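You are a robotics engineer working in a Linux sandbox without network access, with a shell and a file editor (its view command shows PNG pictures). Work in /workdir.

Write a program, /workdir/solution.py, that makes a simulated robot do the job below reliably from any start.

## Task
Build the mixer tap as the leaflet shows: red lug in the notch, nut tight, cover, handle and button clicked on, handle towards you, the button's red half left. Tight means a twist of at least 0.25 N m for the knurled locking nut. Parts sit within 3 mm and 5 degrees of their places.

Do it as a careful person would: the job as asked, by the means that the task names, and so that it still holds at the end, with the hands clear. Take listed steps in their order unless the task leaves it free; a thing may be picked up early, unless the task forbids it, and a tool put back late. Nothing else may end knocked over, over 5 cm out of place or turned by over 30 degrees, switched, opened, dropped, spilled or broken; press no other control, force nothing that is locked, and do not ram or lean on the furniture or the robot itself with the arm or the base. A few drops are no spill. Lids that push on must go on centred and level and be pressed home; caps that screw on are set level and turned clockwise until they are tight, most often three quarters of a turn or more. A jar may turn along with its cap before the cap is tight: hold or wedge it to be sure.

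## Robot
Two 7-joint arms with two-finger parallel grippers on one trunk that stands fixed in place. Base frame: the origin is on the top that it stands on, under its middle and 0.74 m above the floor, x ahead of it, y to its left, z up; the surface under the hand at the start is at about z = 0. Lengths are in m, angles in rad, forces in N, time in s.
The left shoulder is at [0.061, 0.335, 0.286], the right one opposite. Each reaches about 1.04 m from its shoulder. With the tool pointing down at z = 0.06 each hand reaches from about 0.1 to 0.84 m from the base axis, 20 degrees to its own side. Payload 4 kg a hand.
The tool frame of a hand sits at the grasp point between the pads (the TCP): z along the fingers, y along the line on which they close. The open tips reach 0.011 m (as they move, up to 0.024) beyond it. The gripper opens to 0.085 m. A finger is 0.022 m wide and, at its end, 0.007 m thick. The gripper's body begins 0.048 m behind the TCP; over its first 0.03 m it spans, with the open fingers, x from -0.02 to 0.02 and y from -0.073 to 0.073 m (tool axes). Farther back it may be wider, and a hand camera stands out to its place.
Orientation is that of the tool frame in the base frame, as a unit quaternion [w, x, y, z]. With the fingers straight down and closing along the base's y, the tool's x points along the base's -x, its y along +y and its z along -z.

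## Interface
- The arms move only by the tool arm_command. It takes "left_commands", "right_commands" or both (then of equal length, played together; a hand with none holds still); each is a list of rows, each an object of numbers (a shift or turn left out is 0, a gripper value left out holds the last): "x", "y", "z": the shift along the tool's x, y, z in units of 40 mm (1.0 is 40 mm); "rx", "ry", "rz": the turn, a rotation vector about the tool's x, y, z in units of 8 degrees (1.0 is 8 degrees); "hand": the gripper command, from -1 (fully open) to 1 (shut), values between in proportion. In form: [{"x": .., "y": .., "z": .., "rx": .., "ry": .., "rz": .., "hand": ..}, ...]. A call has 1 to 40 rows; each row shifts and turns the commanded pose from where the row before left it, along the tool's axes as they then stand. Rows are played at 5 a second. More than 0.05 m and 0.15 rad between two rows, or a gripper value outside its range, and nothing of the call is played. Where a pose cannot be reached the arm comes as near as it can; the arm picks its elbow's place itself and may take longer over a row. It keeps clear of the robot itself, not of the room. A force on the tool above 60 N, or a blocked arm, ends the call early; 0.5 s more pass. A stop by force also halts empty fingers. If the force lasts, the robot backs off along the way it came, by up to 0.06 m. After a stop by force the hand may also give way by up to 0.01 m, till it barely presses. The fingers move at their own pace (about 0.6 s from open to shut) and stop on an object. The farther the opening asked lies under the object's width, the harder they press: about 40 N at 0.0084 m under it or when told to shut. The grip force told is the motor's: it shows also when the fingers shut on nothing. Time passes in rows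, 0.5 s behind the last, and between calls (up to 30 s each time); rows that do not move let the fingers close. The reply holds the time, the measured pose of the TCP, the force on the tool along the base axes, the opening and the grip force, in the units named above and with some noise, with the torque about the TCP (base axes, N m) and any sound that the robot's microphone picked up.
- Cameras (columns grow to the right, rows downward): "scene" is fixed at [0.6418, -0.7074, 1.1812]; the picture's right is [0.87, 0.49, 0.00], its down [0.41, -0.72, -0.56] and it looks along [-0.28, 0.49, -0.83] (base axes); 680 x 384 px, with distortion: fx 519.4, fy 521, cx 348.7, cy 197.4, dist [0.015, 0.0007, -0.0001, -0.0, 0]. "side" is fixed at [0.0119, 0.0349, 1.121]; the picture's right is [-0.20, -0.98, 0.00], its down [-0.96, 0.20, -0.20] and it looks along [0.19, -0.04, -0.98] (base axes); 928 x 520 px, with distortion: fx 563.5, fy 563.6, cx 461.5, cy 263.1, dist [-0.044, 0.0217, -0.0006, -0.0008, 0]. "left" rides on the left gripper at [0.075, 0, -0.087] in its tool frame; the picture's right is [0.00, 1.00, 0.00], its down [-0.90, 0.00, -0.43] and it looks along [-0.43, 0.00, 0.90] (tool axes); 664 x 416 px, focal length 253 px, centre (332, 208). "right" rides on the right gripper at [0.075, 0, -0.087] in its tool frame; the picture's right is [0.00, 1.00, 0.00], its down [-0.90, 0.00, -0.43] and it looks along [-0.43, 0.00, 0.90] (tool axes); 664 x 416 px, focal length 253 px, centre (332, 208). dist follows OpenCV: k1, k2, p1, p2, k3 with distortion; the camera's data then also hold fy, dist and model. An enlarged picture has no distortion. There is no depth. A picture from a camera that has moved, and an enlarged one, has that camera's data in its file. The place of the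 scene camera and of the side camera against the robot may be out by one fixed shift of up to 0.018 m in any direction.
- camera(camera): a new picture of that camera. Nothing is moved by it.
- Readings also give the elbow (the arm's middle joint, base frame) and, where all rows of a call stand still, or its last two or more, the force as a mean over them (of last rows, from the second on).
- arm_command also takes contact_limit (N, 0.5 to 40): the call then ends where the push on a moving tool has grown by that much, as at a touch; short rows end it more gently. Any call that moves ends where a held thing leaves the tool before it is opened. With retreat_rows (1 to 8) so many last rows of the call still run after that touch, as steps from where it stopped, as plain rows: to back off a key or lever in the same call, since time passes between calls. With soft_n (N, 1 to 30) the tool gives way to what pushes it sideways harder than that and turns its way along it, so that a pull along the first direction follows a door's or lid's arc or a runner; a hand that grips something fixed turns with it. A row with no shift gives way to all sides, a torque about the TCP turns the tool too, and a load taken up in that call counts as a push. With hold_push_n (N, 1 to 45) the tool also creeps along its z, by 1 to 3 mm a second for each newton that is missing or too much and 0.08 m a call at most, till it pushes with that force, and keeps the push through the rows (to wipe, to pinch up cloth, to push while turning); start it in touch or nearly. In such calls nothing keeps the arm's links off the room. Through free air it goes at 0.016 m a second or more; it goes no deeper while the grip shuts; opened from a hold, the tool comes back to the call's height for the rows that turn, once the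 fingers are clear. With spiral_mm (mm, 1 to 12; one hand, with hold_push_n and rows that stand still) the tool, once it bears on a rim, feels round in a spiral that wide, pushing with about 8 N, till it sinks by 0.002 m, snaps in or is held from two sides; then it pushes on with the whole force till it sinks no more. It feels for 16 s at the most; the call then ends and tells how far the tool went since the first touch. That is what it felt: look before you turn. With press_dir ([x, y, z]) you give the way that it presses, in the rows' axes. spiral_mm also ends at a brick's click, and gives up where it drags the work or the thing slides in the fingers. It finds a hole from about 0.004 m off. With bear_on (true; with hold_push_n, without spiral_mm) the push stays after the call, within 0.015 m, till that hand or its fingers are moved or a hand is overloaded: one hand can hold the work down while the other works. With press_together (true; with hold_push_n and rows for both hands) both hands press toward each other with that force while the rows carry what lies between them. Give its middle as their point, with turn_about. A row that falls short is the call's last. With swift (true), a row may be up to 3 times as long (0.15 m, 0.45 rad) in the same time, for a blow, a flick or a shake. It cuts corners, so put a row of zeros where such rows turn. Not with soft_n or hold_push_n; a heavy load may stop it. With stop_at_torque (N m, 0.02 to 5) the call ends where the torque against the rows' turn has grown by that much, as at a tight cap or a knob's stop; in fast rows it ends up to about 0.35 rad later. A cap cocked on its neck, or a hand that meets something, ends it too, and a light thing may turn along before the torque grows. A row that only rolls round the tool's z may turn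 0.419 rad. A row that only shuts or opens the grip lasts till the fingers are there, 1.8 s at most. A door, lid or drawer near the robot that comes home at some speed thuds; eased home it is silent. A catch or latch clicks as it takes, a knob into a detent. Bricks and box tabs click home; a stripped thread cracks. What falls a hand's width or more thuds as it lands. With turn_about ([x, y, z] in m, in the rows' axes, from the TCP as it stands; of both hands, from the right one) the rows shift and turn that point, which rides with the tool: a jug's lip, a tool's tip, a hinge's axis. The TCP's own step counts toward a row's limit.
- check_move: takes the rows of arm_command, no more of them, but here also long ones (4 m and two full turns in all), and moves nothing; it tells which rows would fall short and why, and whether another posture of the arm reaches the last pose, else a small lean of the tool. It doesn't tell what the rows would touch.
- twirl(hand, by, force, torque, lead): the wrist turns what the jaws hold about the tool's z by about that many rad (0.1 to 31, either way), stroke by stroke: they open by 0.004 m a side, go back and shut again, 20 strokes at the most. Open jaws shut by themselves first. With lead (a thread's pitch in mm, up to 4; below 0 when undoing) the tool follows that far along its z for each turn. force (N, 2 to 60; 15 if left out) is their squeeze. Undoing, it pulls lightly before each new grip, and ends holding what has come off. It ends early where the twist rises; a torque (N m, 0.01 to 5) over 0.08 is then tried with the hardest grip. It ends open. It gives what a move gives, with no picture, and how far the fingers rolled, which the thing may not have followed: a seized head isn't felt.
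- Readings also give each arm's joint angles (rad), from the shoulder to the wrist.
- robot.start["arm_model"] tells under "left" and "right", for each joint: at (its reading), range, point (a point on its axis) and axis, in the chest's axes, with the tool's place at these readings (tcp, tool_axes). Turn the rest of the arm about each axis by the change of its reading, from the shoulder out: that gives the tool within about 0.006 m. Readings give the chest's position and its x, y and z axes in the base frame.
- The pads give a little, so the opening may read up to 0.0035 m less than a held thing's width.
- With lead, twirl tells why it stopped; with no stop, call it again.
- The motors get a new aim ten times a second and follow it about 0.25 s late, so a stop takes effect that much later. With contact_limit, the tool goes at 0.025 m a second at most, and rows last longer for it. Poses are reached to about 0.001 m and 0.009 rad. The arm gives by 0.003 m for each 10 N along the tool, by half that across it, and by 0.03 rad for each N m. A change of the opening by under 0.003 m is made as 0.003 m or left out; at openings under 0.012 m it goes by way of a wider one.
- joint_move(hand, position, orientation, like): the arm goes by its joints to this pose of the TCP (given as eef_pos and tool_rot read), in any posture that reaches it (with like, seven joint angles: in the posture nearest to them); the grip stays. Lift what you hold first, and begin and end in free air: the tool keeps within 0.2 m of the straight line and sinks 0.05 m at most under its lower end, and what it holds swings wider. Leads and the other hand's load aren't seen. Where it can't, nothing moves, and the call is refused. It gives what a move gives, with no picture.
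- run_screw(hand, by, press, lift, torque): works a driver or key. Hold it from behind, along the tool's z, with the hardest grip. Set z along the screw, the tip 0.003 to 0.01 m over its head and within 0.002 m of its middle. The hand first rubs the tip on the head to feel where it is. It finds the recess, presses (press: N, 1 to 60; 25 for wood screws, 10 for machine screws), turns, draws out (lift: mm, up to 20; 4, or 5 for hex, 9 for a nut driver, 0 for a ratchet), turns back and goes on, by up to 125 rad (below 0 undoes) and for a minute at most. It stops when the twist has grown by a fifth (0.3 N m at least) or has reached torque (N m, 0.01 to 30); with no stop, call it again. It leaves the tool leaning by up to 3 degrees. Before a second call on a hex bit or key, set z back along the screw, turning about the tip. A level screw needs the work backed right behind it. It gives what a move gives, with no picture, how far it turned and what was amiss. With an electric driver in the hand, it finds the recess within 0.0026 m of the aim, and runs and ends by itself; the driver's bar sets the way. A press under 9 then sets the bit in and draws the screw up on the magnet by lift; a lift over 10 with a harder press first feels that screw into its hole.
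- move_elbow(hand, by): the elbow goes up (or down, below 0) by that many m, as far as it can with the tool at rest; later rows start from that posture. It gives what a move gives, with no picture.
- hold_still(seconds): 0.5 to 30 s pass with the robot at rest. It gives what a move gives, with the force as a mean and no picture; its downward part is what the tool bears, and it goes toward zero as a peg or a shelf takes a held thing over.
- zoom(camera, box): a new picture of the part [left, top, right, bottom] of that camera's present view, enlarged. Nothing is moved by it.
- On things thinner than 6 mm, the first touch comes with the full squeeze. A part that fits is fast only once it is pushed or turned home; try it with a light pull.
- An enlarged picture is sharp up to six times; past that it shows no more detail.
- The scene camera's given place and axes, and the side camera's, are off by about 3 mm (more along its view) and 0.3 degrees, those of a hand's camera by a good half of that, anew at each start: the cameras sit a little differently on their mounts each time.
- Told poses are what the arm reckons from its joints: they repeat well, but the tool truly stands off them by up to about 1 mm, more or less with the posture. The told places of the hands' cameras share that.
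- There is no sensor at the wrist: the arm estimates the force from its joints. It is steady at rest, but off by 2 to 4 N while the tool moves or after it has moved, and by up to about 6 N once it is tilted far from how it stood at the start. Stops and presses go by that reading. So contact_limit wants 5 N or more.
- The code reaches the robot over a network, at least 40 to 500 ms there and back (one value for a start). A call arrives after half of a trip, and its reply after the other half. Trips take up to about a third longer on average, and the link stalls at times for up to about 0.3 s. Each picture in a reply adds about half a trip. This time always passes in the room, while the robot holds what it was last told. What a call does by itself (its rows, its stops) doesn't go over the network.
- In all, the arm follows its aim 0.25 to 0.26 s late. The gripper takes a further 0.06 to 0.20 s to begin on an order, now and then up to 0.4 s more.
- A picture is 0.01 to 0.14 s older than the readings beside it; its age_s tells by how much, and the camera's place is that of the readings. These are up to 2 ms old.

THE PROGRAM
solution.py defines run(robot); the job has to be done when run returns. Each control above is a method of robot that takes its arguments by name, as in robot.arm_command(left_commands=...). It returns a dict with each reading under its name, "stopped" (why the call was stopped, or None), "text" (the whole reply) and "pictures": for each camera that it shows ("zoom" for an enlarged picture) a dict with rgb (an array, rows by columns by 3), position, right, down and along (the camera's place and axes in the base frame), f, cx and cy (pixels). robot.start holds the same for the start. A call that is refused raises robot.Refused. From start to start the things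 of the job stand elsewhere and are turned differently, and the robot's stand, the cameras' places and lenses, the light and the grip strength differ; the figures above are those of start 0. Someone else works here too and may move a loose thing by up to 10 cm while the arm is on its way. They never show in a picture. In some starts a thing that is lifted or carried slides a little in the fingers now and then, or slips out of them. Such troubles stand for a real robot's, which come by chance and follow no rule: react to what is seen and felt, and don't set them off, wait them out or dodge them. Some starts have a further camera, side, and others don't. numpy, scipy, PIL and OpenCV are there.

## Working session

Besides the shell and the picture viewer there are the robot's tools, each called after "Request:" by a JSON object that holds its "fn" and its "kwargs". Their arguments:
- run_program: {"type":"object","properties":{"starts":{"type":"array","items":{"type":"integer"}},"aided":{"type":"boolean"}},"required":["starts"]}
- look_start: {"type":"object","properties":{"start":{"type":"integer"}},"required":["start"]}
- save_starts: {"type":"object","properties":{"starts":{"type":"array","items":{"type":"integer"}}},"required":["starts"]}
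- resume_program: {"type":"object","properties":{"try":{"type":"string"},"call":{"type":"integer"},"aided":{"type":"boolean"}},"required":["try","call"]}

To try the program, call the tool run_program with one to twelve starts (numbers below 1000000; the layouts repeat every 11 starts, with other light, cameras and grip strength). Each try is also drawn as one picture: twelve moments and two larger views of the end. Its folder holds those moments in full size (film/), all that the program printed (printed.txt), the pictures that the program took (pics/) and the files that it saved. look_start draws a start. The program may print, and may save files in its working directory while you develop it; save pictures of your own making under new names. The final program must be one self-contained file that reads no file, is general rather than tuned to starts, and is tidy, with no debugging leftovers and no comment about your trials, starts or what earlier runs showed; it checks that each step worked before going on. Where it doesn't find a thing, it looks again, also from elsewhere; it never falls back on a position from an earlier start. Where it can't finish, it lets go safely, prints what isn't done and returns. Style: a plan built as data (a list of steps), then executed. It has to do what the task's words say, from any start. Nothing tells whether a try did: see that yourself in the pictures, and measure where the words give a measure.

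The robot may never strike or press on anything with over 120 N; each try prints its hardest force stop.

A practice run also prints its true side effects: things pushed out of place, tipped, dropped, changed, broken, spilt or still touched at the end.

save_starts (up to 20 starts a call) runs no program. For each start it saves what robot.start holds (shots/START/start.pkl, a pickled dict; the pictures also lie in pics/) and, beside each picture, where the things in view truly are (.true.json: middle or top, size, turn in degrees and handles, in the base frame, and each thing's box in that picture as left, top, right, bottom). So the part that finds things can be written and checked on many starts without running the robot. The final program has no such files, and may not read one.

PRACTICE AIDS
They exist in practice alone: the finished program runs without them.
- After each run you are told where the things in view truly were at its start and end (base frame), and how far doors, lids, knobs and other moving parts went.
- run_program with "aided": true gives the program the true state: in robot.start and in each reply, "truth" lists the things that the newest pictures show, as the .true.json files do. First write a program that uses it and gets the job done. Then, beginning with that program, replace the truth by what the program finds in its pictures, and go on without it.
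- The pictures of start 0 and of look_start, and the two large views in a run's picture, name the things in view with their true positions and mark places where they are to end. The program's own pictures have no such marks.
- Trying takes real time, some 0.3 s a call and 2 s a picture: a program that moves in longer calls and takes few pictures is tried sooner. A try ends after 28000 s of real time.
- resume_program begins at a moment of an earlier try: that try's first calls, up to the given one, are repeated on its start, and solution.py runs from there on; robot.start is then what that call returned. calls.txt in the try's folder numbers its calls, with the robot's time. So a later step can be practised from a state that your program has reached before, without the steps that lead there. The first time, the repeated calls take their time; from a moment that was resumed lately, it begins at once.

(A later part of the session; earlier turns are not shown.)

```bash
cd /workdir && P=runs/073_start111/pics; python3 dev/mont.py my/m.png 5 $P/409_zoom.png $P/423_zoom.png $P/432_zoom.png $P/511_zoom.png $P/513_zoom.png $P/522_zoom.png $P/526_zoom.png $P/541_zoom.png $P/548_right.png $P/559_zoom.png $P/563_zoom.png $P/572_zoom.png $P/576_zoom.png $P/595_zoom.png $P/599_zoom.png $P/638_zoom.png $P/642_zoom.png $P/650_zoom.png $P/654_zoom.png $P/690_zoom.png $P/694_zoom.png $P/703_zoom.png $P/705_zoom.png $P/712_zoom.png $P/716_zoom.png $P/729_zoom.png $P/731_zoom.png $P/738_zoom.png $P/746_zoom.png $P/766_zoom.png; cat dev/mont.py; cat src/30_parts.py
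```

```text
import sys,cv2,numpy as np
def mont(files,out,cols=3,size=None,label=True):
    ims=[]
    for f in files:
        im=cv2.imread(f) if isinstance(f,str) else f
        if im is None: continue
        if size: im=cv2.resize(im,size,interpolation=cv2.INTER_AREA)
        im=im.copy()
        if label and isinstance(f,str): cv2.putText(im,'/'.join(f.split('/')[-2:])[-40:],(4,16),0,0.5,(0,255,255),1)
        ims.append(im)
    h=max(i.shape[0] for i in ims);w=max(i.shape[1] for i in ims)
    ims=[cv2.copyMakeBorder(i,0,h-i.shape[0],0,w-i.shape[1],cv2.BORDER_CONSTANT) for i in ims]
    while len(ims)%cols: ims.append(np.zeros_like(ims[0]))
    cv2.imwrite(out,np.vstack([np.hstack(ims[i:i+cols]) for i in range(0,len(ims),cols)]))
if __name__=='__main__':
    a=sys.argv[1:];out=a.pop(0);cols=int(a.pop(0));size=None
    if 'x' in a[0] and a[0][0].isdigit() and not a[0].endswith('png'): size=tuple(map(int,a.pop(0).split('x')))
    mont(a,out,cols,size)
# ---------------------------------------------------------------- the parts

REST_HEIGHT = 14        # of the wooden rest on which thin rings may lie


def ring(radius, height):
    return circle(radius, height, 24)


def bar(start, end):
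    return np.linspace(start, end, 24)


def mirrored(start, end):
    """A line and its mirror image on the part's other side."""
    return (start, end), (np.multiply(start, (1, -1, 1)), np.multiply(end, (1, -1, 1)))


def rectangle(x, y, height):
    """The sides of a level rectangle, short of its corners."""
    return (*mirrored((-0.85 * x, y, height), (0.85 * x, y, height)),
            *(((end, -0.85 * y, height), (end, 0.85 * y, height)) for end in (x, -x)))


def sectors(middles, reach):
    return tuple(middle + turn for middle in middles for turn in range(-reach, reach + 1, 15))


@dataclass(frozen=True)
class Grip:
    """A way to hold a part; lengths are in mm, angles in degrees."""
    width: float
    tips: float                         # height of the fingers' lowest corner in the part's frame
    turns: tuple = tuple(range(0, 360, 15))
    leans: tuple = (0, 8, 16, 24)       # of the hand about the line of closing, either way
    offset: float = 0                   # of the TCP from the part's axis, along the line of closing
    ahead: float = 0                    # of the TCP from the part's axis, along the part's x
    play: float = 16                    # how much wider the fingers come and go
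    felt: bool = False                  # a thin part: the tips first touch what it lies on
    rolls: bool = False                 # the part may roll between the pads, and the hand's camera can see it
    outline: Outline = None             # what still shows truly, if the fingers hide edges or are mirrored in them

    @property
    def opening(self):
        return (self.width + self.play) * MM

    def poses(self):
        """Tool poses in the part's frame, and the lean of each."""
        turns, leans = grid(np.array(self.turns) * DEG, np.unique(np.outer(self.leans, (-1, 1))) * DEG)
        to_low_corner = 17 * np.sin(leans) * self.felt
        heights = self.tips + (11 - np.abs(to_low_corner)) * np.abs(np.sin(leans))
        return np.array([hands_down(np.array([self.ahead, 0, height]) * MM, turn, lean)
                         @ frame((aside * MM, self.offset * MM, -tip_reach(self.width * MM)))
                         for turn, lean, aside, height in zip(turns, leans, to_low_corner, heights)]), leans


@dataclass(frozen=True, eq=False)
class Kind:
    """How one sort of part looks and is held when it lies in one way; lengths are in mm and in its own frame."""
    name: str
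    radius: float
    height: float
    outline: Outline
    paints: tuple                       # colour tests, each with the points at which it holds
    grip: Grip = None
    steering: tuple = ()                # grips for turning it on the tap, if that isn't done by the usual one
    marks: tuple = ()                   # paints that tell which way the part is turned
    limb: tuple = ()                    # balls that cover what stands out from the round body
    rise: float = 0                     # of its origin above the table
    tip: float = 0                      # degrees by which its x dips
    ground: tuple = ()                  # paints of what it lies on
    sure: float = 0.4                   # the share of its edges that tells it from the parts under it

    @property
    def top(self):
        return np.array([0, 0, self.outline.circles[0][1] * MM])

    @property
    def stance(self):
        return frame(UP * self.rise * MM, spin(1, self.tip * DEG))

    @property
    def limb_balls(self):
        return np.reshape(self.limb, (-1, 4)) * MM


def on_rest(kind, grip):
    """The thin ring as it lies on the rest's two rails, its x along them."""
    beside = np.vstack([bar((-32, y, -REST_HEIGHT), (32, y, -REST_HEIGHT)) for y in (-30, 30)])
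    grip = replace(grip, turns=sectors((0, 180), 15))
    return replace(kind, rise=REST_HEIGHT, grip=grip, ground=((wood, ring(8, 0)), (no_wood, beside)))


RAILS = Outline(lines=tuple(line for y in (11, 16) for line in mirrored((-45, y, 0), (45, y, 0))))
BLOCK = Outline(lines=rectangle(54.5, 74.5, 30))
BODY = Kind("tap body", 20.6, 118,
            Outline(((19.45, 118, ALL), (18.1, 118, ALL), (17.1, 117, ALL), (20.45, 116.4, ALL), (20.6, 106, NEAR))),
            ((brass, ring(18.8, 118)), (brass, ring(9, 118))))
GASKET = Kind("gasket", 28, 4, Outline(((28, 4, ALL), (22.3, 4, ALL), (21.05, 2.8, ALL), (28, 0, NEAR))),
              ((black, ring(25, 4)),), Grip(6.5, 0, leans=(24, 30), offset=24.5, play=10, felt=True),
              ground=((no_wood, ring(8, 4)),))
PLINTH = Kind("plinth ring", 29, 13, Outline(((26, 13, ALL), (21.1, 13, ALL), (29, 10.1, ALL))),
              ((steel, ring(23.5, 13)),), Grip(58, 1.2), ground=((no_wood, ring(8, 13)),), sure=0.6)
SLIDE = Kind("slide ring", 26, 4.5, Outline(((26, 4.5, ALL), (22.3, 4.5, ALL), (21.05, 3.3, ALL), (26, 0, NEAR))),
             ((white, ring(24, 4.5)),), Grip(52, 0, felt=True), ground=((no_wood, ring(8, 4)),), sure=0.62)
SPOUT = Kind("spout", 26, 50, Outline(((26.2, 50, ALL), (21.2, 50, ALL)), rods=((8.5, (37, 0, 27), (130, 0, 54.5)),)),
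             ((steel, ring(23.5, 50)),), Grip(52, 37, sectors((90, 270), 15), leans=(0, 10, 20)),
             steering=tuple(Grip(21, 5 + 0.3 * ahead, (0, 180), ahead=ahead) for ahead in (85, 100, 110, 120, 135)),
             marks=((steel, bar((45, 0, 33), (130, 0, 57))),),
             limb=(*np.linspace((40, 0, 28, 10), (160, 0, 63, 10), 8), (169, 0, 56, 10), (169, 0, 41, 10)),
             rise=0.5, tip=1)
BARREL = Outline(((12, 54.6, NEAR), (10.8, 55.8, NEAR), (16.5, 40, NEAR), (12, 40, NEAR)),
                 ((16.5, (0, 0, 3), (0, 0, 39)), (12, (0, 0, 41), (0, 0, 54))))
CARTRIDGE = Kind("cartridge", 16.5, 72,
                 Outline(((12, 55, ALL), *BARREL.circles[2:]), BARREL.rods, rectangle(4.45, 4.45, 71.2)),
                 ((white, ring(9, 56)), (blue, ring(14.5, 40))),
                 Grip(9, 57, (0, 90, 180, 270), leans=(0, 12, 24, 36), outline=BARREL),
                 marks=((red, bar((18.2, -3.5, 40), (18.2, 3.5, 40))),))
NUT = Kind("nut", 24.8, 15, Outline(((23.8, 15, ALL), (13, 15, ALL), (24.8, 14, ALL))),
           ((brass, ring(18.5, 15)),), Grip(49.6, 2.5, leans=(0, 10, 20, 30)))
DOME = Kind("dome cover", 28.8, 24.5, Outline(((26.5, 20.5, ALL), (13.4, 24.5, ALL))),
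            ((steel, ring(19, 23.5)),), Grip(57.6, 2.5))
LEVER = mirrored((25, 7.15, 18.7), (80, 7.15, 30.7))
HANDLE = Kind("handle", 20, 28, Outline(((19.5, 20.5, ALL), (4, 27.1, ALL)), lines=LEVER),
              ((steel, ring(12, 22)), (white, ring(1.5, 28))),
              Grip(40, 3.5, sectors((0, 180), 30), leans=(0, 10, 20, 30), rolls=True,
                   outline=Outline(((4, 27.1, ALL), (4, 22, NEAR), (19.1, 21.1, FAR), (20, 0.7, NEAR)),
                                   ((4, (0, 0, 22), (0, 0, 27)),), LEVER)),
              marks=((steel, bar((28, 0, 20), (82, 0, 32))),),
              limb=tuple(np.linspace((28, 0, 16, 8), (82, 0, 28, 8), 5)))
BUTTON = Kind("button", 10, 11.5,
              Outline(((8.3, 11.5, ALL), (10, 9.5, ALL), (10, 0, NEAR)), lines=(((0, -7, 11.5), (0, 7, 11.5)),)),
              ((lambda c: red(c) + blue(c), ring(5, 11.5)),), Grip(20, 1.5, rolls=True),
              marks=((red, bar((3, -6, 11.5), (3, 6, 11.5))), (blue, bar((-3, -6, 11.5), (-3, 6, 11.5)))))
KINDS = (BODY, GASKET, on_rest(GASKET, GASKET.grip), PLINTH, SLIDE, on_rest(SLIDE, Grip(52, -6)),
         SPOUT, replace(SPOUT, rise=5.4, tip=12.3), CARTRIDGE, NUT, DOME, HANDLE, BUTTON)


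# ---------------------------------------------------------------- finding the parts in pictures

@dataclass
class Sighting:
    """A part as it was seen from eye."""
    kind: Kind
    pose: np.ndarray
    score: float
    eye: np.ndarray

    @property
    def top(self):
        return carried(self.pose, self.kind.top)[0]

    def miss(self, points):
        """By how much the line of sight misses the nearest of the points."""
        return np.linalg.norm(np.cross(points - self.eye, unit(self.top - self.eye)), axis=-1).min()


def painted(view, paints, poses):
    """How well the picture's colours agree with the paints, from 0 to 1, for a pose or an array of poses."""
    agreement = 1.0
    for test, points in paints:
        colours = view.colours(carried(poses, points * MM))
        shown = colours[..., 1] > 0
        agreement = agreement * (test(colours) * shown).sum(-1) / np.maximum(shown.sum(-1), len(points) / 3)
    return agreement


def turns_of(view, kind, pose, paints):
    """The pose turned about the vertical in the ways that suit the paints; a mark out of sight faces away."""
    pivot, angles = carried(pose, kind.top)[0], np.arange(0, 360, 3) * DEG
    poses = np.array([frame(pivot) @ turned(angle) @ frame(-pivot) @ pose for angle in angles])
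    agreement = painted(view, paints, poses)
    if agreement.max() < 0.15:
        agreement = poses[:, :2, 0] @ unit((pivot - view.eye)[:2])
    best = np.argsort(-agreement)[:90 if kind.limb else 30]
    return poses[best[agreement[best] >= (0.6 if kind.limb else 0.85) * agreement.max()]]


def lying(view, kind, guess, reach):
    """Fits a part that lies within reach of the guess, turned any way."""
    pose = scan(view, Outline(kind.outline.circles), [guess], reach)
    if kind.marks:
        pose = scan(view, kind.outline, turns_of(view, kind, pose, kind.marks), 2 * MM)
    elif kind.rise:
        pose = frame(pose[:3, 3], scan(view, RAILS, turns_of(view, kind, pose, kind.ground), 7 * MM)[:3, :3])
    rocking = 0.02 if kind.tip else 1e-4
    pose, quality = refine([view], kind.outline, pose, (3 * MM, 3 * MM, 0.3 * MM, rocking, rocking, 0.05))
    paints = kind.paints + kind.ground + (kind.marks if kind.limb else ())
    return Sighting(kind, pose, quality * painted(view, paints, pose), view.eye)


def round_spots(view, kind, count=7):
    """Poses at which a view from above shows circles as large as the kind's first two, with table around them."""
    top = carried(kind.stance, kind.top)[0]
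    scale = view.f / (view.eye[2] - top[2]) * MM
    radii = [radius * scale for radius, _, side in kind.outline.circles[:2] if side == ALL]
    half = int(max(radii)) + 3
    across, down = np.meshgrid(*[np.arange(-half, half + 1.0)] * 2)
    distance, angle = np.hypot(across, down), np.arctan2(down, across)
    band = sum(np.exp(-0.5 * (distance - radius) ** 2) for radius in radii)
    response = sum(cv2.filter2D(view.directions[..., axis], -1, band * wave(2 * angle) / band.sum())
                   for axis, wave in enumerate((np.cos, np.sin)))
    response *= ramp(cv2.blur(view.bare, (220, 220)), 0.03, 0.15)
    for _ in range(count):
        _, strength, _, pixel = cv2.minMaxLoc(response)
        if strength > 0.15:
            yield frame(view.on_level(pixel, top[2]) - top) @ kind.stance
        cv2.circle(response, pixel, 12, 0, -1)


def sightings(view, names):
    found = [lying(view, kind, guess, 2 * MM) for kind in KINDS if kind.name in names
             for guess in round_spots(view, kind)]
    return [sighting for sighting in found if sighting.score > 0.2]


def agreed(found, names):
    """At most one sighting for each entry of names: those that most views agree on, no two on the same spot."""
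    groups = []
    for sighting in sorted(found, key=lambda each: -each.score):
        group = next((group for group in groups if group[0].kind is sighting.kind
                      and np.linalg.norm(group[0].top - sighting.top) < 14 * MM), None)
        if group is None:
            groups.append([sighting])
        elif all(other.eye is not sighting.eye for other in group):
            group.append(sighting)
    names, chosen = list(names), []
    for group in sorted(groups, key=lambda group: -sum(each.score ** 2 for each in group)):
        best = group[0]
        if best.kind.name in names and best.score > 0.35 and all(best.miss(other.top) > 18 * MM for other in chosen):
            names.remove(best.kind.name)
            chosen.append(best)
    return chosen


def sighted(view, kind, guess, reach):
    """Fits an upright part at close range, where its size tells how far away it is."""
    away = unit(carried(guess, kind.top)[0] - view.eye)
    guesses = [frame(away * depth) @ guess for depth in np.arange(-reach, reach, 1.5 * MM)]
    pose = scan(view, kind.outline, guesses, reach, level=False)
    return refine([view], kind.outline, pose, (5 * MM, 5 * MM, 5 * MM, 1e-5, 1e-5, 1e-5))


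def gripped(view, kind, expected, tool):
    """Fits a part between the fingers: it may have slid along their pads, or turned on them."""
    grip, axes = kind.grip, tool[:3, :3]
    outline = grip.outline or kind.outline
    pivot = tool[:3, 3] + axes[:, 2] * (tip_reach(grip.width * MM) - 7 * MM)
    doubt, fits = (2 * MM, 2 * MM, 2 * MM, 0.04 if grip.offset else 0.003, 0.03, 0.03 if grip.rolls else 1e-4), []
    for sag, lean in product((0, -4, 4) if grip.offset else (0,), (0, -3, 3, -7, 7, -12, 12)):
        tipped = twist(np.append([0, 0, 0], axes[:, :2] @ (sag, lean) * DEG)) @ frame(-pivot) @ expected
        guesses = [frame(pivot + unit(pivot - view.eye) * depth * MM) @ tipped for depth in (0, -2, 2, -4, 4, -7, 7)]
        pose = scan(view, replace(outline, lines=()), guesses, 8 * MM, level=False)
        if grip.rolls:
            rolled = [pose @ turned(angle * DEG) for angle in range(-16, 17, 2)]
            pose = scan(view, outline, rolled, 0.5 * MM, level=False)
        fits.append(refine([view], outline, pose, doubt, axes=axes))
    fits.append(refine([view], outline, expected, doubt, axes=axes))
    return max(fits, key=lambda fit: fit[1] - 0.6 * apart(fit[0], expected)[1])


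def seated(view, kind, expected, reach):
    """Fits a part on the tap's axis, up to reach above its place, where it may also hang aslant or on the rim."""
    tube = np.append(expected[:2, 3], [BODY.height * MM, 20.5 * MM])
    level = [raised(expected, height) for height in np.arange(-3 * MM, reach, 1.5 * MM)]
    aslant = [guess @ twist((0, 0, 0, *turn)) for guess in level[3::2] for turn in circle(9 * DEG, count=8)]
    hooked = [raised(expected, tube[2] - tube[3] * np.tan(slope) - expected[2, 3]) @ twist((0, 0, 0, *turn))
              for slope in np.arange(14, 40, 5) * DEG for turn in circle(slope, count=24)]
    fits = []
    for guesses in level[:8], level + aslant, hooked:
        pose = scan(view, Outline(kind.outline.circles), guesses, (0.7 + 1.5 * (guesses is hooked)) * MM, tube=tube)
        if kind.marks:
            pose = scan(view, kind.outline, turns_of(view, kind, pose, kind.marks), 0.5 * MM, tube=tube)
        rocking, aside = 0.01 + tilt(pose) / 4, (0.3 + 2 * tilt(pose)) * MM
        pose, quality = refine([view], kind.outline, pose, (aside, aside, 2 * MM, rocking, rocking, 0.05), tube)
        sunk = pose[2, 3] - kind.radius * MM * np.sin(tilt(pose)) < expected[2, 3] - 3 * MM
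        fits.append((pose, 0 if sunk else quality * ramp(painted(view, kind.paints[:1], pose), 0, 0.25)))
        if fits[0][1] > kind.sure + 0.1:
            break
    return max(fits, key=itemgetter(1))


def swivelled(view, kind, expected):
    """Fits the heading of a part of which only the limb shows."""
    outline = replace(kind.outline, circles=())
    pose = scan(view, outline, [expected @ turned(angle) for angle in np.arange(0, 360, 0.5) * DEG], 0.2 * MM)
    return pose, refine([view], outline, pose, (MM, MM, MM, 0.01, 0.01, 0.01))[1]
```

View /workdir/my/m.png

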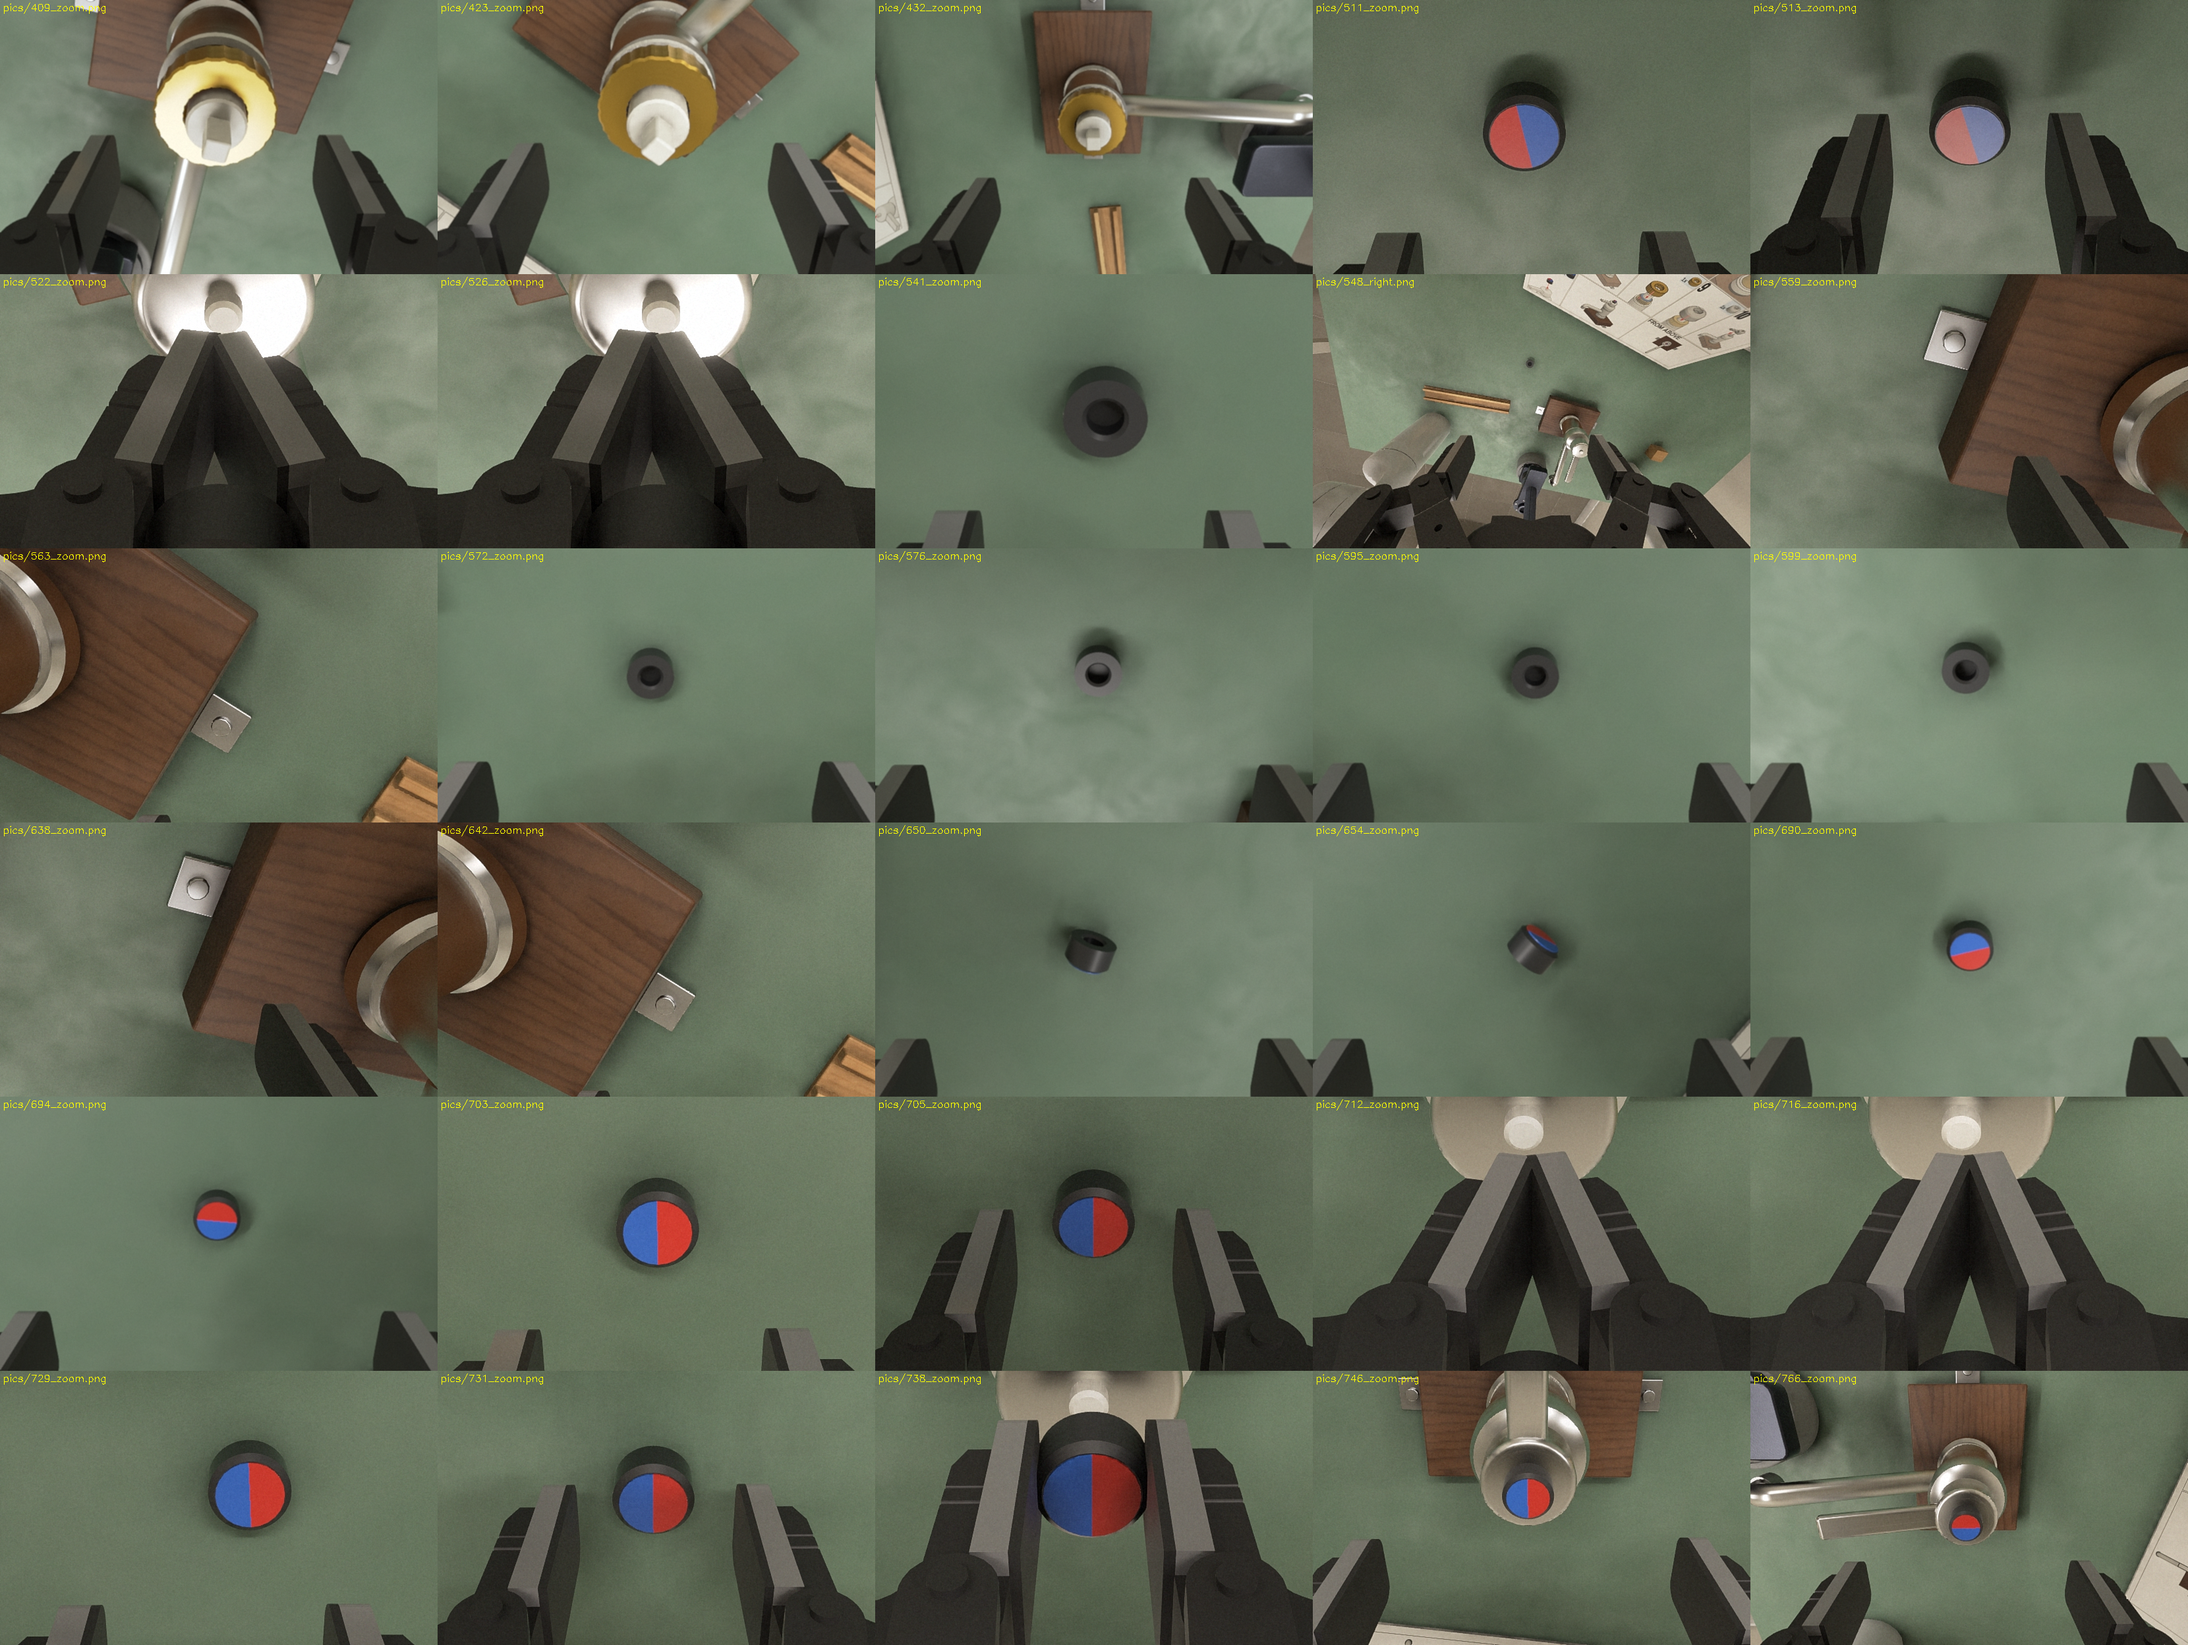

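```bash
cd /workdir && cat src/40_arm.py src/50_room.py src/60_mover.py
```

```text
# ---------------------------------------------------------------- arms

CAMERA = frame((0.075, 0, -0.087), np.column_stack([(0, 1, 0), (-0.903, 0, -0.4297), (-0.4297, 0, 0.903)]))
CAMERA_F, CAMERA_SIZE = 252.7, np.array([664, 416])
FULL_OPENING = 0.085
NO_BALLS = np.zeros((0, 4))
SWIVELS = np.array([0.0, 0.45, -0.45, 0.9, -0.9])


def tip_reach(opening):
    """How far the finger tips stand beyond the TCP; they swing forward as they close."""
    return np.sqrt(0.0575 ** 2 - (opening / 2 - 0.0055) ** 2) - 0.033


def balls(places, radius):
    places = np.asarray(places, float)
    return np.concatenate([places, np.broadcast_to(radius, places.shape[:-1])[..., None]], axis=-1)


def carried_balls(pose, local):
    return balls(carried(pose, local[:, :3]), local[:, 3])


def hand_balls(opening):
    """Balls (x, y, z, radius) in the tool frame that cover the fingers, the camera and the wrist."""
    tip, pad = tip_reach(opening) / MM, opening / 2 / MM
    finger = [(x, pad + 3.5, tip - back, 4) for x in (-7, 0, 7) for back in (4, 13)]
    finger += [(0, pad + 10, tip - 29, 11), (0, pad + 14, tip - 47, 15), (0, 43 + pad / 4, -63, 20), (0, 18, -66, 20)]
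    rest = [(0, 0, -100, 40), (0, 0, -140, 46), (0, 0, -195, 46), (0, 0, -250, 48), (0, 0, -310, 55),
            (75, 0, -87, 27), (58, 22, -150, 28), (58, -22, -150, 28)]
    return np.vstack([finger, np.multiply(finger, (1, -1, 1, 1)), rest]) * MM


class Arm:
    """One arm: its kinematics, its moves and its camera."""

    def __init__(self, robot, name, readings):
        self.robot, self.name, self.readings = robot, name, readings
        self.aim, self.mount, self.tap = self.pose, np.zeros(6), None
        self.loaded, self.cargo, self.clicks = False, NO_BALLS, 0
        self.gain = colour_gain(robot.start["pictures"][name]["rgb"], np.ones(3))
        model = robot.start["arm_model"][name]
        points, axes = np.array(model["point"] + [model["tcp"]]), unit(np.array(model["axis"]))
        for joint, angle in enumerate(model["at"]):
            undo = Rotation.from_rotvec(-angle * axes[joint])
            points[joint + 1:] = undo.apply(points[joint + 1:] - points[joint]) + points[joint]
            axes[joint + 1:] = axes[joint + 1:] @ undo.as_matrix().T
        self.signs, self.range = np.round(axes.sum(1)), np.array(model["range"])
        self.shoulder = np.append(points[0, :2], points[1, 2]) + readings["chest position"]
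        self.lengths = np.diff(points[[1, 3, 5, 7], 2])

    def reading(self, name):
        return np.array(self.readings[f"{self.name}_{name}"], float)

    @property
    def pose(self):
        return frame(self.reading("eef_pos"), Rotation.from_quat(np.roll(self.reading("tool_rot"), -1)).as_matrix())

    @property
    def opening(self):
        return float(self.reading("gripper_width"))

    @property
    def joints(self):
        return self.reading("joint angles")

    def chain(self, joints):
        """Elbow, wrist and tool pose for joint angles."""
        angles, rotation, place, places = joints * self.signs, np.eye(3), self.shoulder, []
        for link, length in enumerate(self.lengths):
            rotation = rotation @ spin(2, angles[..., 2 * link]) @ spin(1, angles[..., 2 * link + 1])
            place = place + length * rotation[..., 2]
            places.append(place)
        tool = np.zeros(place.shape[:-1] + (4, 4))
        tool[..., :3, :3], tool[..., :3, 3], tool[..., 3, 3] = rotation @ spin(2, angles[..., 6] + np.pi), place, 1
        return places[0], places[1], tool

    def link_balls(self, joints):
        """Balls (x, y, z, radius) along the upper arm and the forearm."""
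        elbow, wrist, _ = self.chain(joints)
        places = [self.shoulder + (elbow - self.shoulder) * share for share in (0.4, 0.6, 0.8, 1)]
        places += [elbow + (wrist - elbow) * share for share in (0.25, 0.5, 0.75)]
        return balls(np.stack(places, axis=-2), 0.06)

    def all_balls(self, joints):
        hand = carried_balls(self.chain(joints)[2], np.vstack([hand_balls(self.opening), self.cargo]))
        return np.concatenate([self.link_balls(joints), hand], axis=-2)

    def solve(self, poses, swivel):
        """Joint angles for poses at a swivel of the upper arm, and how far they stay from the joints' ends."""
        upper, fore, hand = self.lengths
        x, y, z = np.moveaxis(poses[..., :3, 3] - hand * poses[..., :3, 2] - self.shoulder, -1, 0)
        bend = np.arccos(np.clip((x * x + y * y + z * z - upper ** 2 - fore ** 2) / (2 * upper * fore), -1, 1))
        out, along = fore * np.sin(bend), upper + fore * np.cos(bend)
        square = x * x + y * y - (out * np.sin(swivel)) ** 2
        ahead = np.sqrt(np.maximum(square, 0))
        pan = wrapped(np.arctan2(y, x) - np.arctan2(out * np.sin(swivel), ahead))
        lift = np.arctan2(ahead, z) - np.arctan2(out * np.cos(swivel), along)
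        forearm = spin(2, pan) @ spin(1, lift) @ spin(2, swivel) @ spin(1, bend)
        rest = np.swapaxes(forearm, -1, -2) @ poses[..., :3, :3] @ spin(2, np.pi)
        side = np.where(rest[..., 0, 2] < 0, -1, 1)
        joints = self.signs * np.stack(np.broadcast_arrays(
            pan, lift, swivel, bend, np.arctan2(side * rest[..., 1, 2], side * rest[..., 0, 2]),
            side * np.arccos(np.clip(rest[..., 2, 2], -1, 1)),
            np.arctan2(side * rest[..., 2, 1], -side * rest[..., 2, 0])), axis=-1)
        slack = np.minimum(joints - self.range[:, 0], self.range[:, 1] - joints).min(-1)
        return joints, np.where(square > 0, np.minimum(slack, bend - 0.25), -1)

    def overhead(self, poses, height):
        """The poses raised to the height, and moved aside where they would be at a shoulder or out of reach."""
        lifted = at_least(poses, height)
        for side in (1, -1):
            outward = lifted[..., :2, 3] - self.shoulder[:2] * (1, side)
            lifted[..., :2, 3] += unit(outward) * np.maximum(0.17 - np.linalg.norm(outward, axis=-1, keepdims=True), 0)
        wrist = lifted[..., :3, 3] - self.lengths[2] * lifted[..., :3, 2] - self.shoulder
        reach = np.sqrt(np.maximum((self.lengths[:2].sum() - 0.02) ** 2 - wrist[..., 2:] ** 2, 0))
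        beyond = np.linalg.norm(wrist[..., :2], axis=-1, keepdims=True) - reach
        lifted[..., :2, 3] -= unit(wrist[..., :2]) * np.clip(beyond, 0, 0.1)
        return lifted

    def call(self, control, **arguments):
        reply = getattr(self.robot, control)(**arguments)
        self.readings.update(reply)
        self.clicks += any(word in str(reply.get("heard")) for word in ("snap", "click"))
        if self.loaded and "left the tool" in (reply["stopped"] or ""):
            self.aim = self.pose
            raise Dropped("the part slipped out of the fingers")
        return reply

    @staticmethod
    def rows(start, goal, step, angle_step=0.14):
        """Rows of arm_command that lead from the start straight to the goal."""
        distance, angle = apart(start, goal)
        count = max(1, int(np.ceil(max(distance / step, angle / angle_step))))
        turn = Rotation.from_matrix(start[:3, :3].T @ goal[:3, :3]).as_rotvec() / count
        shift = start[:3, :3].T @ (goal[:3, 3] - start[:3, 3]) / count
        return [dict(zip(("x", "y", "z", "rx", "ry", "rz"),
                         np.append(Rotation.from_rotvec(-row * turn).apply(shift) / 0.04, turn / (8 * DEG)).tolist()))
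                for row in range(count)]

    def play(self, rows, **options):
        return self.call("arm_command", **{f"{self.name}_commands": rows}, **options)

    def line(self, goal, step=0.035, **options):
        """Moves straight to the goal; returns why the move stopped early, or None."""
        step = max(step, apart(self.aim, goal)[0] / 39.5)
        stopped = self.play(self.rows(self.aim, goal, step), **options)["stopped"]
        distance, angle = apart(self.pose, goal)
        short = not options and (distance > 4 * MM or angle > 2 * DEG)
        self.aim = self.pose if stopped or short else goal
        return stopped or ("the arm fell short" if short else None)

    def move(self, goal, **options):
        stopped = self.line(goal, **options)
        if stopped:
            raise Setback(stopped)

    def follow(self, poses):
        """Passes through the poses without a halt."""
        rows = [row for start, goal in zip([self.aim, *poses], poses) for row in self.rows(start, goal, 0.03)]
        for first in range(0, len(rows), 40):
            stopped = self.play(rows[first:first + 40])["stopped"]
            if stopped:
                self.aim = self.pose
                raise Setback(stopped)
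        self.aim = poses[-1]

    def check(self, poses):
        """The robot's verdict on the straight ways from pose to pose."""
        rows = [row for start, goal in zip([self.aim, *poses], poses) for row in self.rows(start, goal, 4, 7)]
        return self.robot.check_move(**{f"{self.name}_commands": rows})["text"]

    def settle(self, goal):
        """Goes to the goal and takes out the error that the readings show."""
        self.move(goal, step=0.02)
        for _ in range(2):
            distance, angle = apart(self.pose, goal)
            if distance < 0.8 * MM and angle < 0.6 * DEG:
                break
            self.line(halfway(self.aim, goal @ np.linalg.inv(self.pose) @ self.aim))

    def swing(self, goal, joints):
        """Goes to the goal by the joints; tells whether the robot took the order."""
        quaternion = np.roll(Rotation.from_matrix(goal[:3, :3]).as_quat(), 1)
        try:
            stopped = self.call("joint_move", hand=self.name, position=goal[:3, 3].tolist(),
                                orientation=quaternion.tolist(), like=np.asarray(joints).tolist())["stopped"]
        except self.robot.Refused:
            return False
        self.aim = self.pose if stopped else goal
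        return True

    def feel_round(self, force):
        """Presses down in a small spiral, till what the hand holds sinks in."""
        self.play([{"z": 0.0}] * 2, hold_push_n=force, spiral_mm=4, press_dir=(-self.aim[2, :3]).tolist())
        self.aim = self.pose

    def twirl(self, angle, pitch, torque):
        """Screws on what is between the fingers; returns why that ended, or None if it keeps turning."""
        stopped = None
        while angle > 0 and not stopped:
            stopped = self.call("twirl", hand=self.name, by=15, lead=pitch, torque=torque)["stopped"]
            self.aim, angle = self.pose, angle - 15
        return stopped

    def set_opening(self, opening):
        self.play([{"hand": float(np.clip(1 - 2 * opening / FULL_OPENING, -1, 1))}])

    def picture(self):
        picture = self.robot.camera(camera=self.name)["pictures"][self.name]
        self.gain = colour_gain(picture["rgb"], self.gain)
        return View.of(picture, self.mount, self.gain)

    def enlarged(self, middle, half):
        middle = np.clip(middle, half, CAMERA_SIZE - half)
        box = np.round(np.append(middle - half, middle + half)).astype(int).tolist()
        return View.of(self.robot.zoom(camera=self.name, box=box)["pictures"]["zoom"], self.mount, self.gain)

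    def tiles(self):
        """Enlarged pictures that together cover the view above the fingers' joints."""
        return [self.enlarged(CAMERA_SIZE * middle, CAMERA_SIZE * 0.175)
                for middle in product((0.175, 0.5, 0.825), (0.175, 0.5))]

    def zoom(self, point, radius):
        """An enlarged picture of the ball of this radius around the point."""
        local = np.linalg.solve(self.pose @ CAMERA, np.append(point, 1))[:3]
        middle = CAMERA_SIZE / 2 + CAMERA_F * local[:2] / local[2]
        half = CAMERA_SIZE / 2 * np.clip(CAMERA_F * radius * np.linalg.norm(local) / local[2] ** 2 / 208, 1 / 6, 1)
        return self.enlarged(middle, half)


# ---------------------------------------------------------------- the room, and routes through it

def pillar(place, radius, low, high, direction=0.0, reach=(0.0, 0.0)):
    """An upright cylinder; reach draws it out along and across the direction, into a box with round corners."""
    return [place[0], place[1], (low + high) / 2, radius, (high - low) / 2, direction, *reach]


def pillars_of(spheres):
    spheres = np.reshape(spheres, (-1, 4))
    return np.column_stack([spheres, 0.8 * spheres[:, 3], np.zeros((len(spheres), 3))])


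TABLE_MARGIN = 1.25     # balls of the hand keep this many radii above the table
MAST = np.array([pillar((0, 0), 0.05, 0, 0.08), pillar((-0.1, 0), 0.07, 0.76, 0.9),
                 pillar((-0.016, 0), 0.012, 0.075, 0.11, reach=(0.076, 0.016))]
                + [pillar((-0.266 * (z - 0.1), 0), 0.027, z - 0.02, z + 0.02) for z in np.arange(0.12, 0.74, 0.04)])


def beside(places, obstacle):
    """How far the places are from a pillar, seen from above."""
    x, y, _, radius, _, direction, length, width = obstacle
    local = (places[..., :2] - (x, y)) @ spin(2, direction)[:2, :2]
    beyond = np.maximum(np.abs(local) - (length, width), 0)
    return np.hypot(beyond[..., 0], beyond[..., 1]) - radius


def gaps(spheres, pillars):
    """The clearance of each ball from the nearest pillar."""
    nearest = np.full(spheres.shape[:-1], np.inf)
    for obstacle in pillars:
        aside, above = beside(spheres, obstacle), np.abs(spheres[..., 2] - obstacle[2]) - obstacle[4]
        outside = np.hypot(np.maximum(aside, 0), np.maximum(above, 0))
        nearest = np.minimum(nearest, outside + np.minimum(np.maximum(aside, above), 0))
    return nearest - spheres[..., 3]


def crowding(spheres, clearances, margin=0.008):
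    """A cost for balls that come near something; it is about 1 for each that touches."""
    return (np.maximum(1 - clearances / (margin + 0.5 * spheres[..., 3]), 0) ** 2).sum(-1)


def hindrance(spheres, pillars, margin=0.008):
    clearances = gaps(spheres, pillars)
    return np.where(clearances.min(-1) > -2 * MM, crowding(spheres, clearances, margin), np.inf)


class Room:
    """How high unknown things may stand: wherever a camera saw bare table, its line of sight was free."""
    CELL, CORNER, SHAPE = 5 * MM, np.array([-0.4, -0.85]), (260, 360)
    LEVELS = np.array([0.0, 0.02, 0.04, 0.07, 0.11, 0.16, 0.22])

    def __init__(self):
        self.cells = self.CORNER + self.CELL * np.moveaxis(np.indices(self.SHAPE), 0, -1)
        self.free = np.zeros(self.LEVELS.shape + self.SHAPE, bool)
        self.known = np.zeros(self.SHAPE, bool)
        self.distances = np.zeros(self.free.shape, np.float32)

    def add(self, view):
        bare = cv2.morphologyEx((view.bare > 0.5).astype(np.uint8), cv2.MORPH_OPEN, np.ones((3, 3)))
        for index, level in enumerate(self.LEVELS):
            self.free[index:] |= view.sample(bare, view.project(balls(self.cells, level))) > 0

    def leave_out(self, pillars):
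        """Works out the distances to unknown things, which are all but these."""
        for obstacle in pillars:
            self.known |= beside(self.cells, obstacle) < 12 * MM
        for index, free in enumerate(self.free):
            self.distances[index] = self.CELL * cv2.distanceTransform(np.uint8(self.known | free), cv2.DIST_L2, 3)

    def cell(self, places):
        return np.clip(np.round((places[..., :2] - self.CORNER) / self.CELL).astype(int), 0, np.array(self.SHAPE) - 1)

    def gaps(self, spheres):
        cell = self.cell(spheres)
        level = np.maximum(np.searchsorted(self.LEVELS, spheres[..., 2] - 0.7 * spheres[..., 3]) - 1, 0)
        return self.distances[level, cell[..., 0], cell[..., 1]] - spheres[..., 3]

    def doubt(self, spheres):
        """A cost for balls in or near space that was never seen to be free; high up, only walls can be there."""
        near = np.clip(1 - self.gaps(spheres) / (0.008 + 0.5 * spheres[..., 3]), 0, 2) ** 2
        return (near * np.where(spheres[..., 2] > 0.28, 0.03, 0.25)).sum(-1)


@dataclass
class Route:
    """Tool poses that one arm can pass through in straight lines, and its joint angles there."""
    arm: Arm
    poses: np.ndarray
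    joints: np.ndarray
    cost: float
    choice: object


def routes(arm, poses, hand, pillars, room, bias=0.0, cargo=NO_BALLS, start=None):
    """Rates choices of pose sequences (choices by poses by 4 by 4); returns the feasible ones, best first."""
    start = arm.joints if start is None else start
    joints, slack = (np.stack(values) for values in zip(*(arm.solve(poses, swivel) for swivel in SWIVELS)))
    feasible = (slack.min(-1) > 0.04) & (np.abs(np.diff(joints, axis=2)).max((2, 3), initial=0) < 2)
    cost = np.where(feasible, 4 * np.maximum(0.35 - slack.min(-1), 0) + 0.8 * SWIVELS[:, None] ** 2 + bias, np.inf)
    cost += 0.06 * np.abs(joints[:, :, 0] - start).max(-1)
    cost[feasible] += hindrance(arm.link_balls(joints[feasible]), pillars).max(-1, initial=0)
    joints, cost = joints[cost.argmin(0), np.arange(len(poses))], cost.min(0)
    feasible = np.isfinite(cost)
    spheres = carried_balls(poses[feasible], np.vstack([hand, cargo]))
    cost[feasible] += (hindrance(spheres, pillars) + room.doubt(spheres)).max(-1, initial=0)
    cost[feasible] += np.where((spheres[..., 2] < spheres[..., 3] - 5 * MM).any((1, 2)), np.inf, 0)
    if len(cargo):
        swings = arm.chain(np.linspace(start, joints[feasible, 0], 16, axis=1))[2]
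        cost[feasible] += hindrance(carried_balls(swings, cargo), pillars, margin=0.03).max(-1, initial=0)
    return [Route(arm, poses[choice], joints[choice], cost[choice], choice)
            for choice in np.argsort(cost) if np.isfinite(cost[choice])]


# ---------------------------------------------------------------- moving about

CARRY_HEIGHT, PARK_HEIGHT = 0.29, 0.37
YAWS = np.arange(0, 360, 15) * DEG


class Mover:
    """Takes either arm to a place, with the other one out of its way."""

    def __init__(self, robot):
        self.robot, readings = robot, dict(robot.start)
        self.arms = [Arm(robot, name, readings) for name in ("left", "right")]
        self.worker, self.room = self.arms[0], Room()
        self.frame_parts = np.vstack([MAST] + [
            [pillar(arm.shoulder, 0.05, 0, 0.2), pillar(arm.shoulder, 0.065, 0.2, 0.34),
             pillar(arm.shoulder - [0.025, 0, 0], 0.04, 0, 0.12)] for arm in self.arms])
        for arm in self.arms:
            self.room.add(View.of(robot.start["pictures"][arm.name], arm.mount, arm.gain))
        self.room.leave_out(self.frame_parts)

    def other(self, arm):
        return self.arms[arm is self.arms[0]]

    def rise(self, arm, height=CARRY_HEIGHT):
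        for _ in range(2):
            if arm.aim[2, 3] < height - 0.005:
                arm.line(arm.overhead(arm.aim, height), step=0.025)

    def make_way(self, arm, joints):
        """Parks the other arm if it is near this one at any of these joint angles."""
        spheres = arm.all_balls(joints)
        idle, busy = self.other(arm), pillars_of(spheres[spheres[..., 3] > 5 * MM])
        if gaps(idle.all_balls(idle.joints), busy).min() > 0.05:
            return
        self.rise(idle)
        radius, azimuth, turn = grid((0.17, 0.23, 0.3), np.arange(-120, 121, 20) * DEG, YAWS[::3])
        places = idle.shoulder * [1, 1, 0] + np.column_stack([radius * np.cos(azimuth), radius * np.sin(azimuth),
                                                              np.full(len(radius), PARK_HEIGHT)])
        poses, hand = hands_down(places, azimuth + turn)[:, None], hand_balls(idle.opening)
        nearness = hindrance(carried_balls(poses[:, 0], hand), busy, margin=0.1)
        places = routes(idle, poses, hand, np.vstack([self.frame_parts, busy]), self.room, nearness)[:60]
        places.sort(key=lambda each: each.cost + 3 * hindrance(idle.link_balls(each.joints[0]), busy, 0.12))
        for route in places:
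            if idle.swing(route.poses[0], route.joints[0]):
                return

    def go(self, route):
        """Swings the arm to the route's first pose; tells whether it is there and can go on from there."""
        arm = route.arm
        self.rise(arm)
        self.make_way(arm, np.vstack([np.linspace(arm.joints, route.joints[0], 6)[1:], route.joints[1:]]))
        if "no clear posture" in arm.check(route.poses[-1:]) or not arm.swing(route.poses[0], route.joints[0]):
            return False
        return apart(arm.pose, route.poses[0])[0] < 0.005 and "fall short" not in arm.check(route.poses)

    def take(self, choices):
        """Follows the first of the routes that the robot accepts up to its first pose."""
        for route in sorted(choices, key=lambda choice: choice.cost)[:30]:
            if self.go(route):
                self.worker = route.arm
                return route
        raise Setback("no way there is clear")
```

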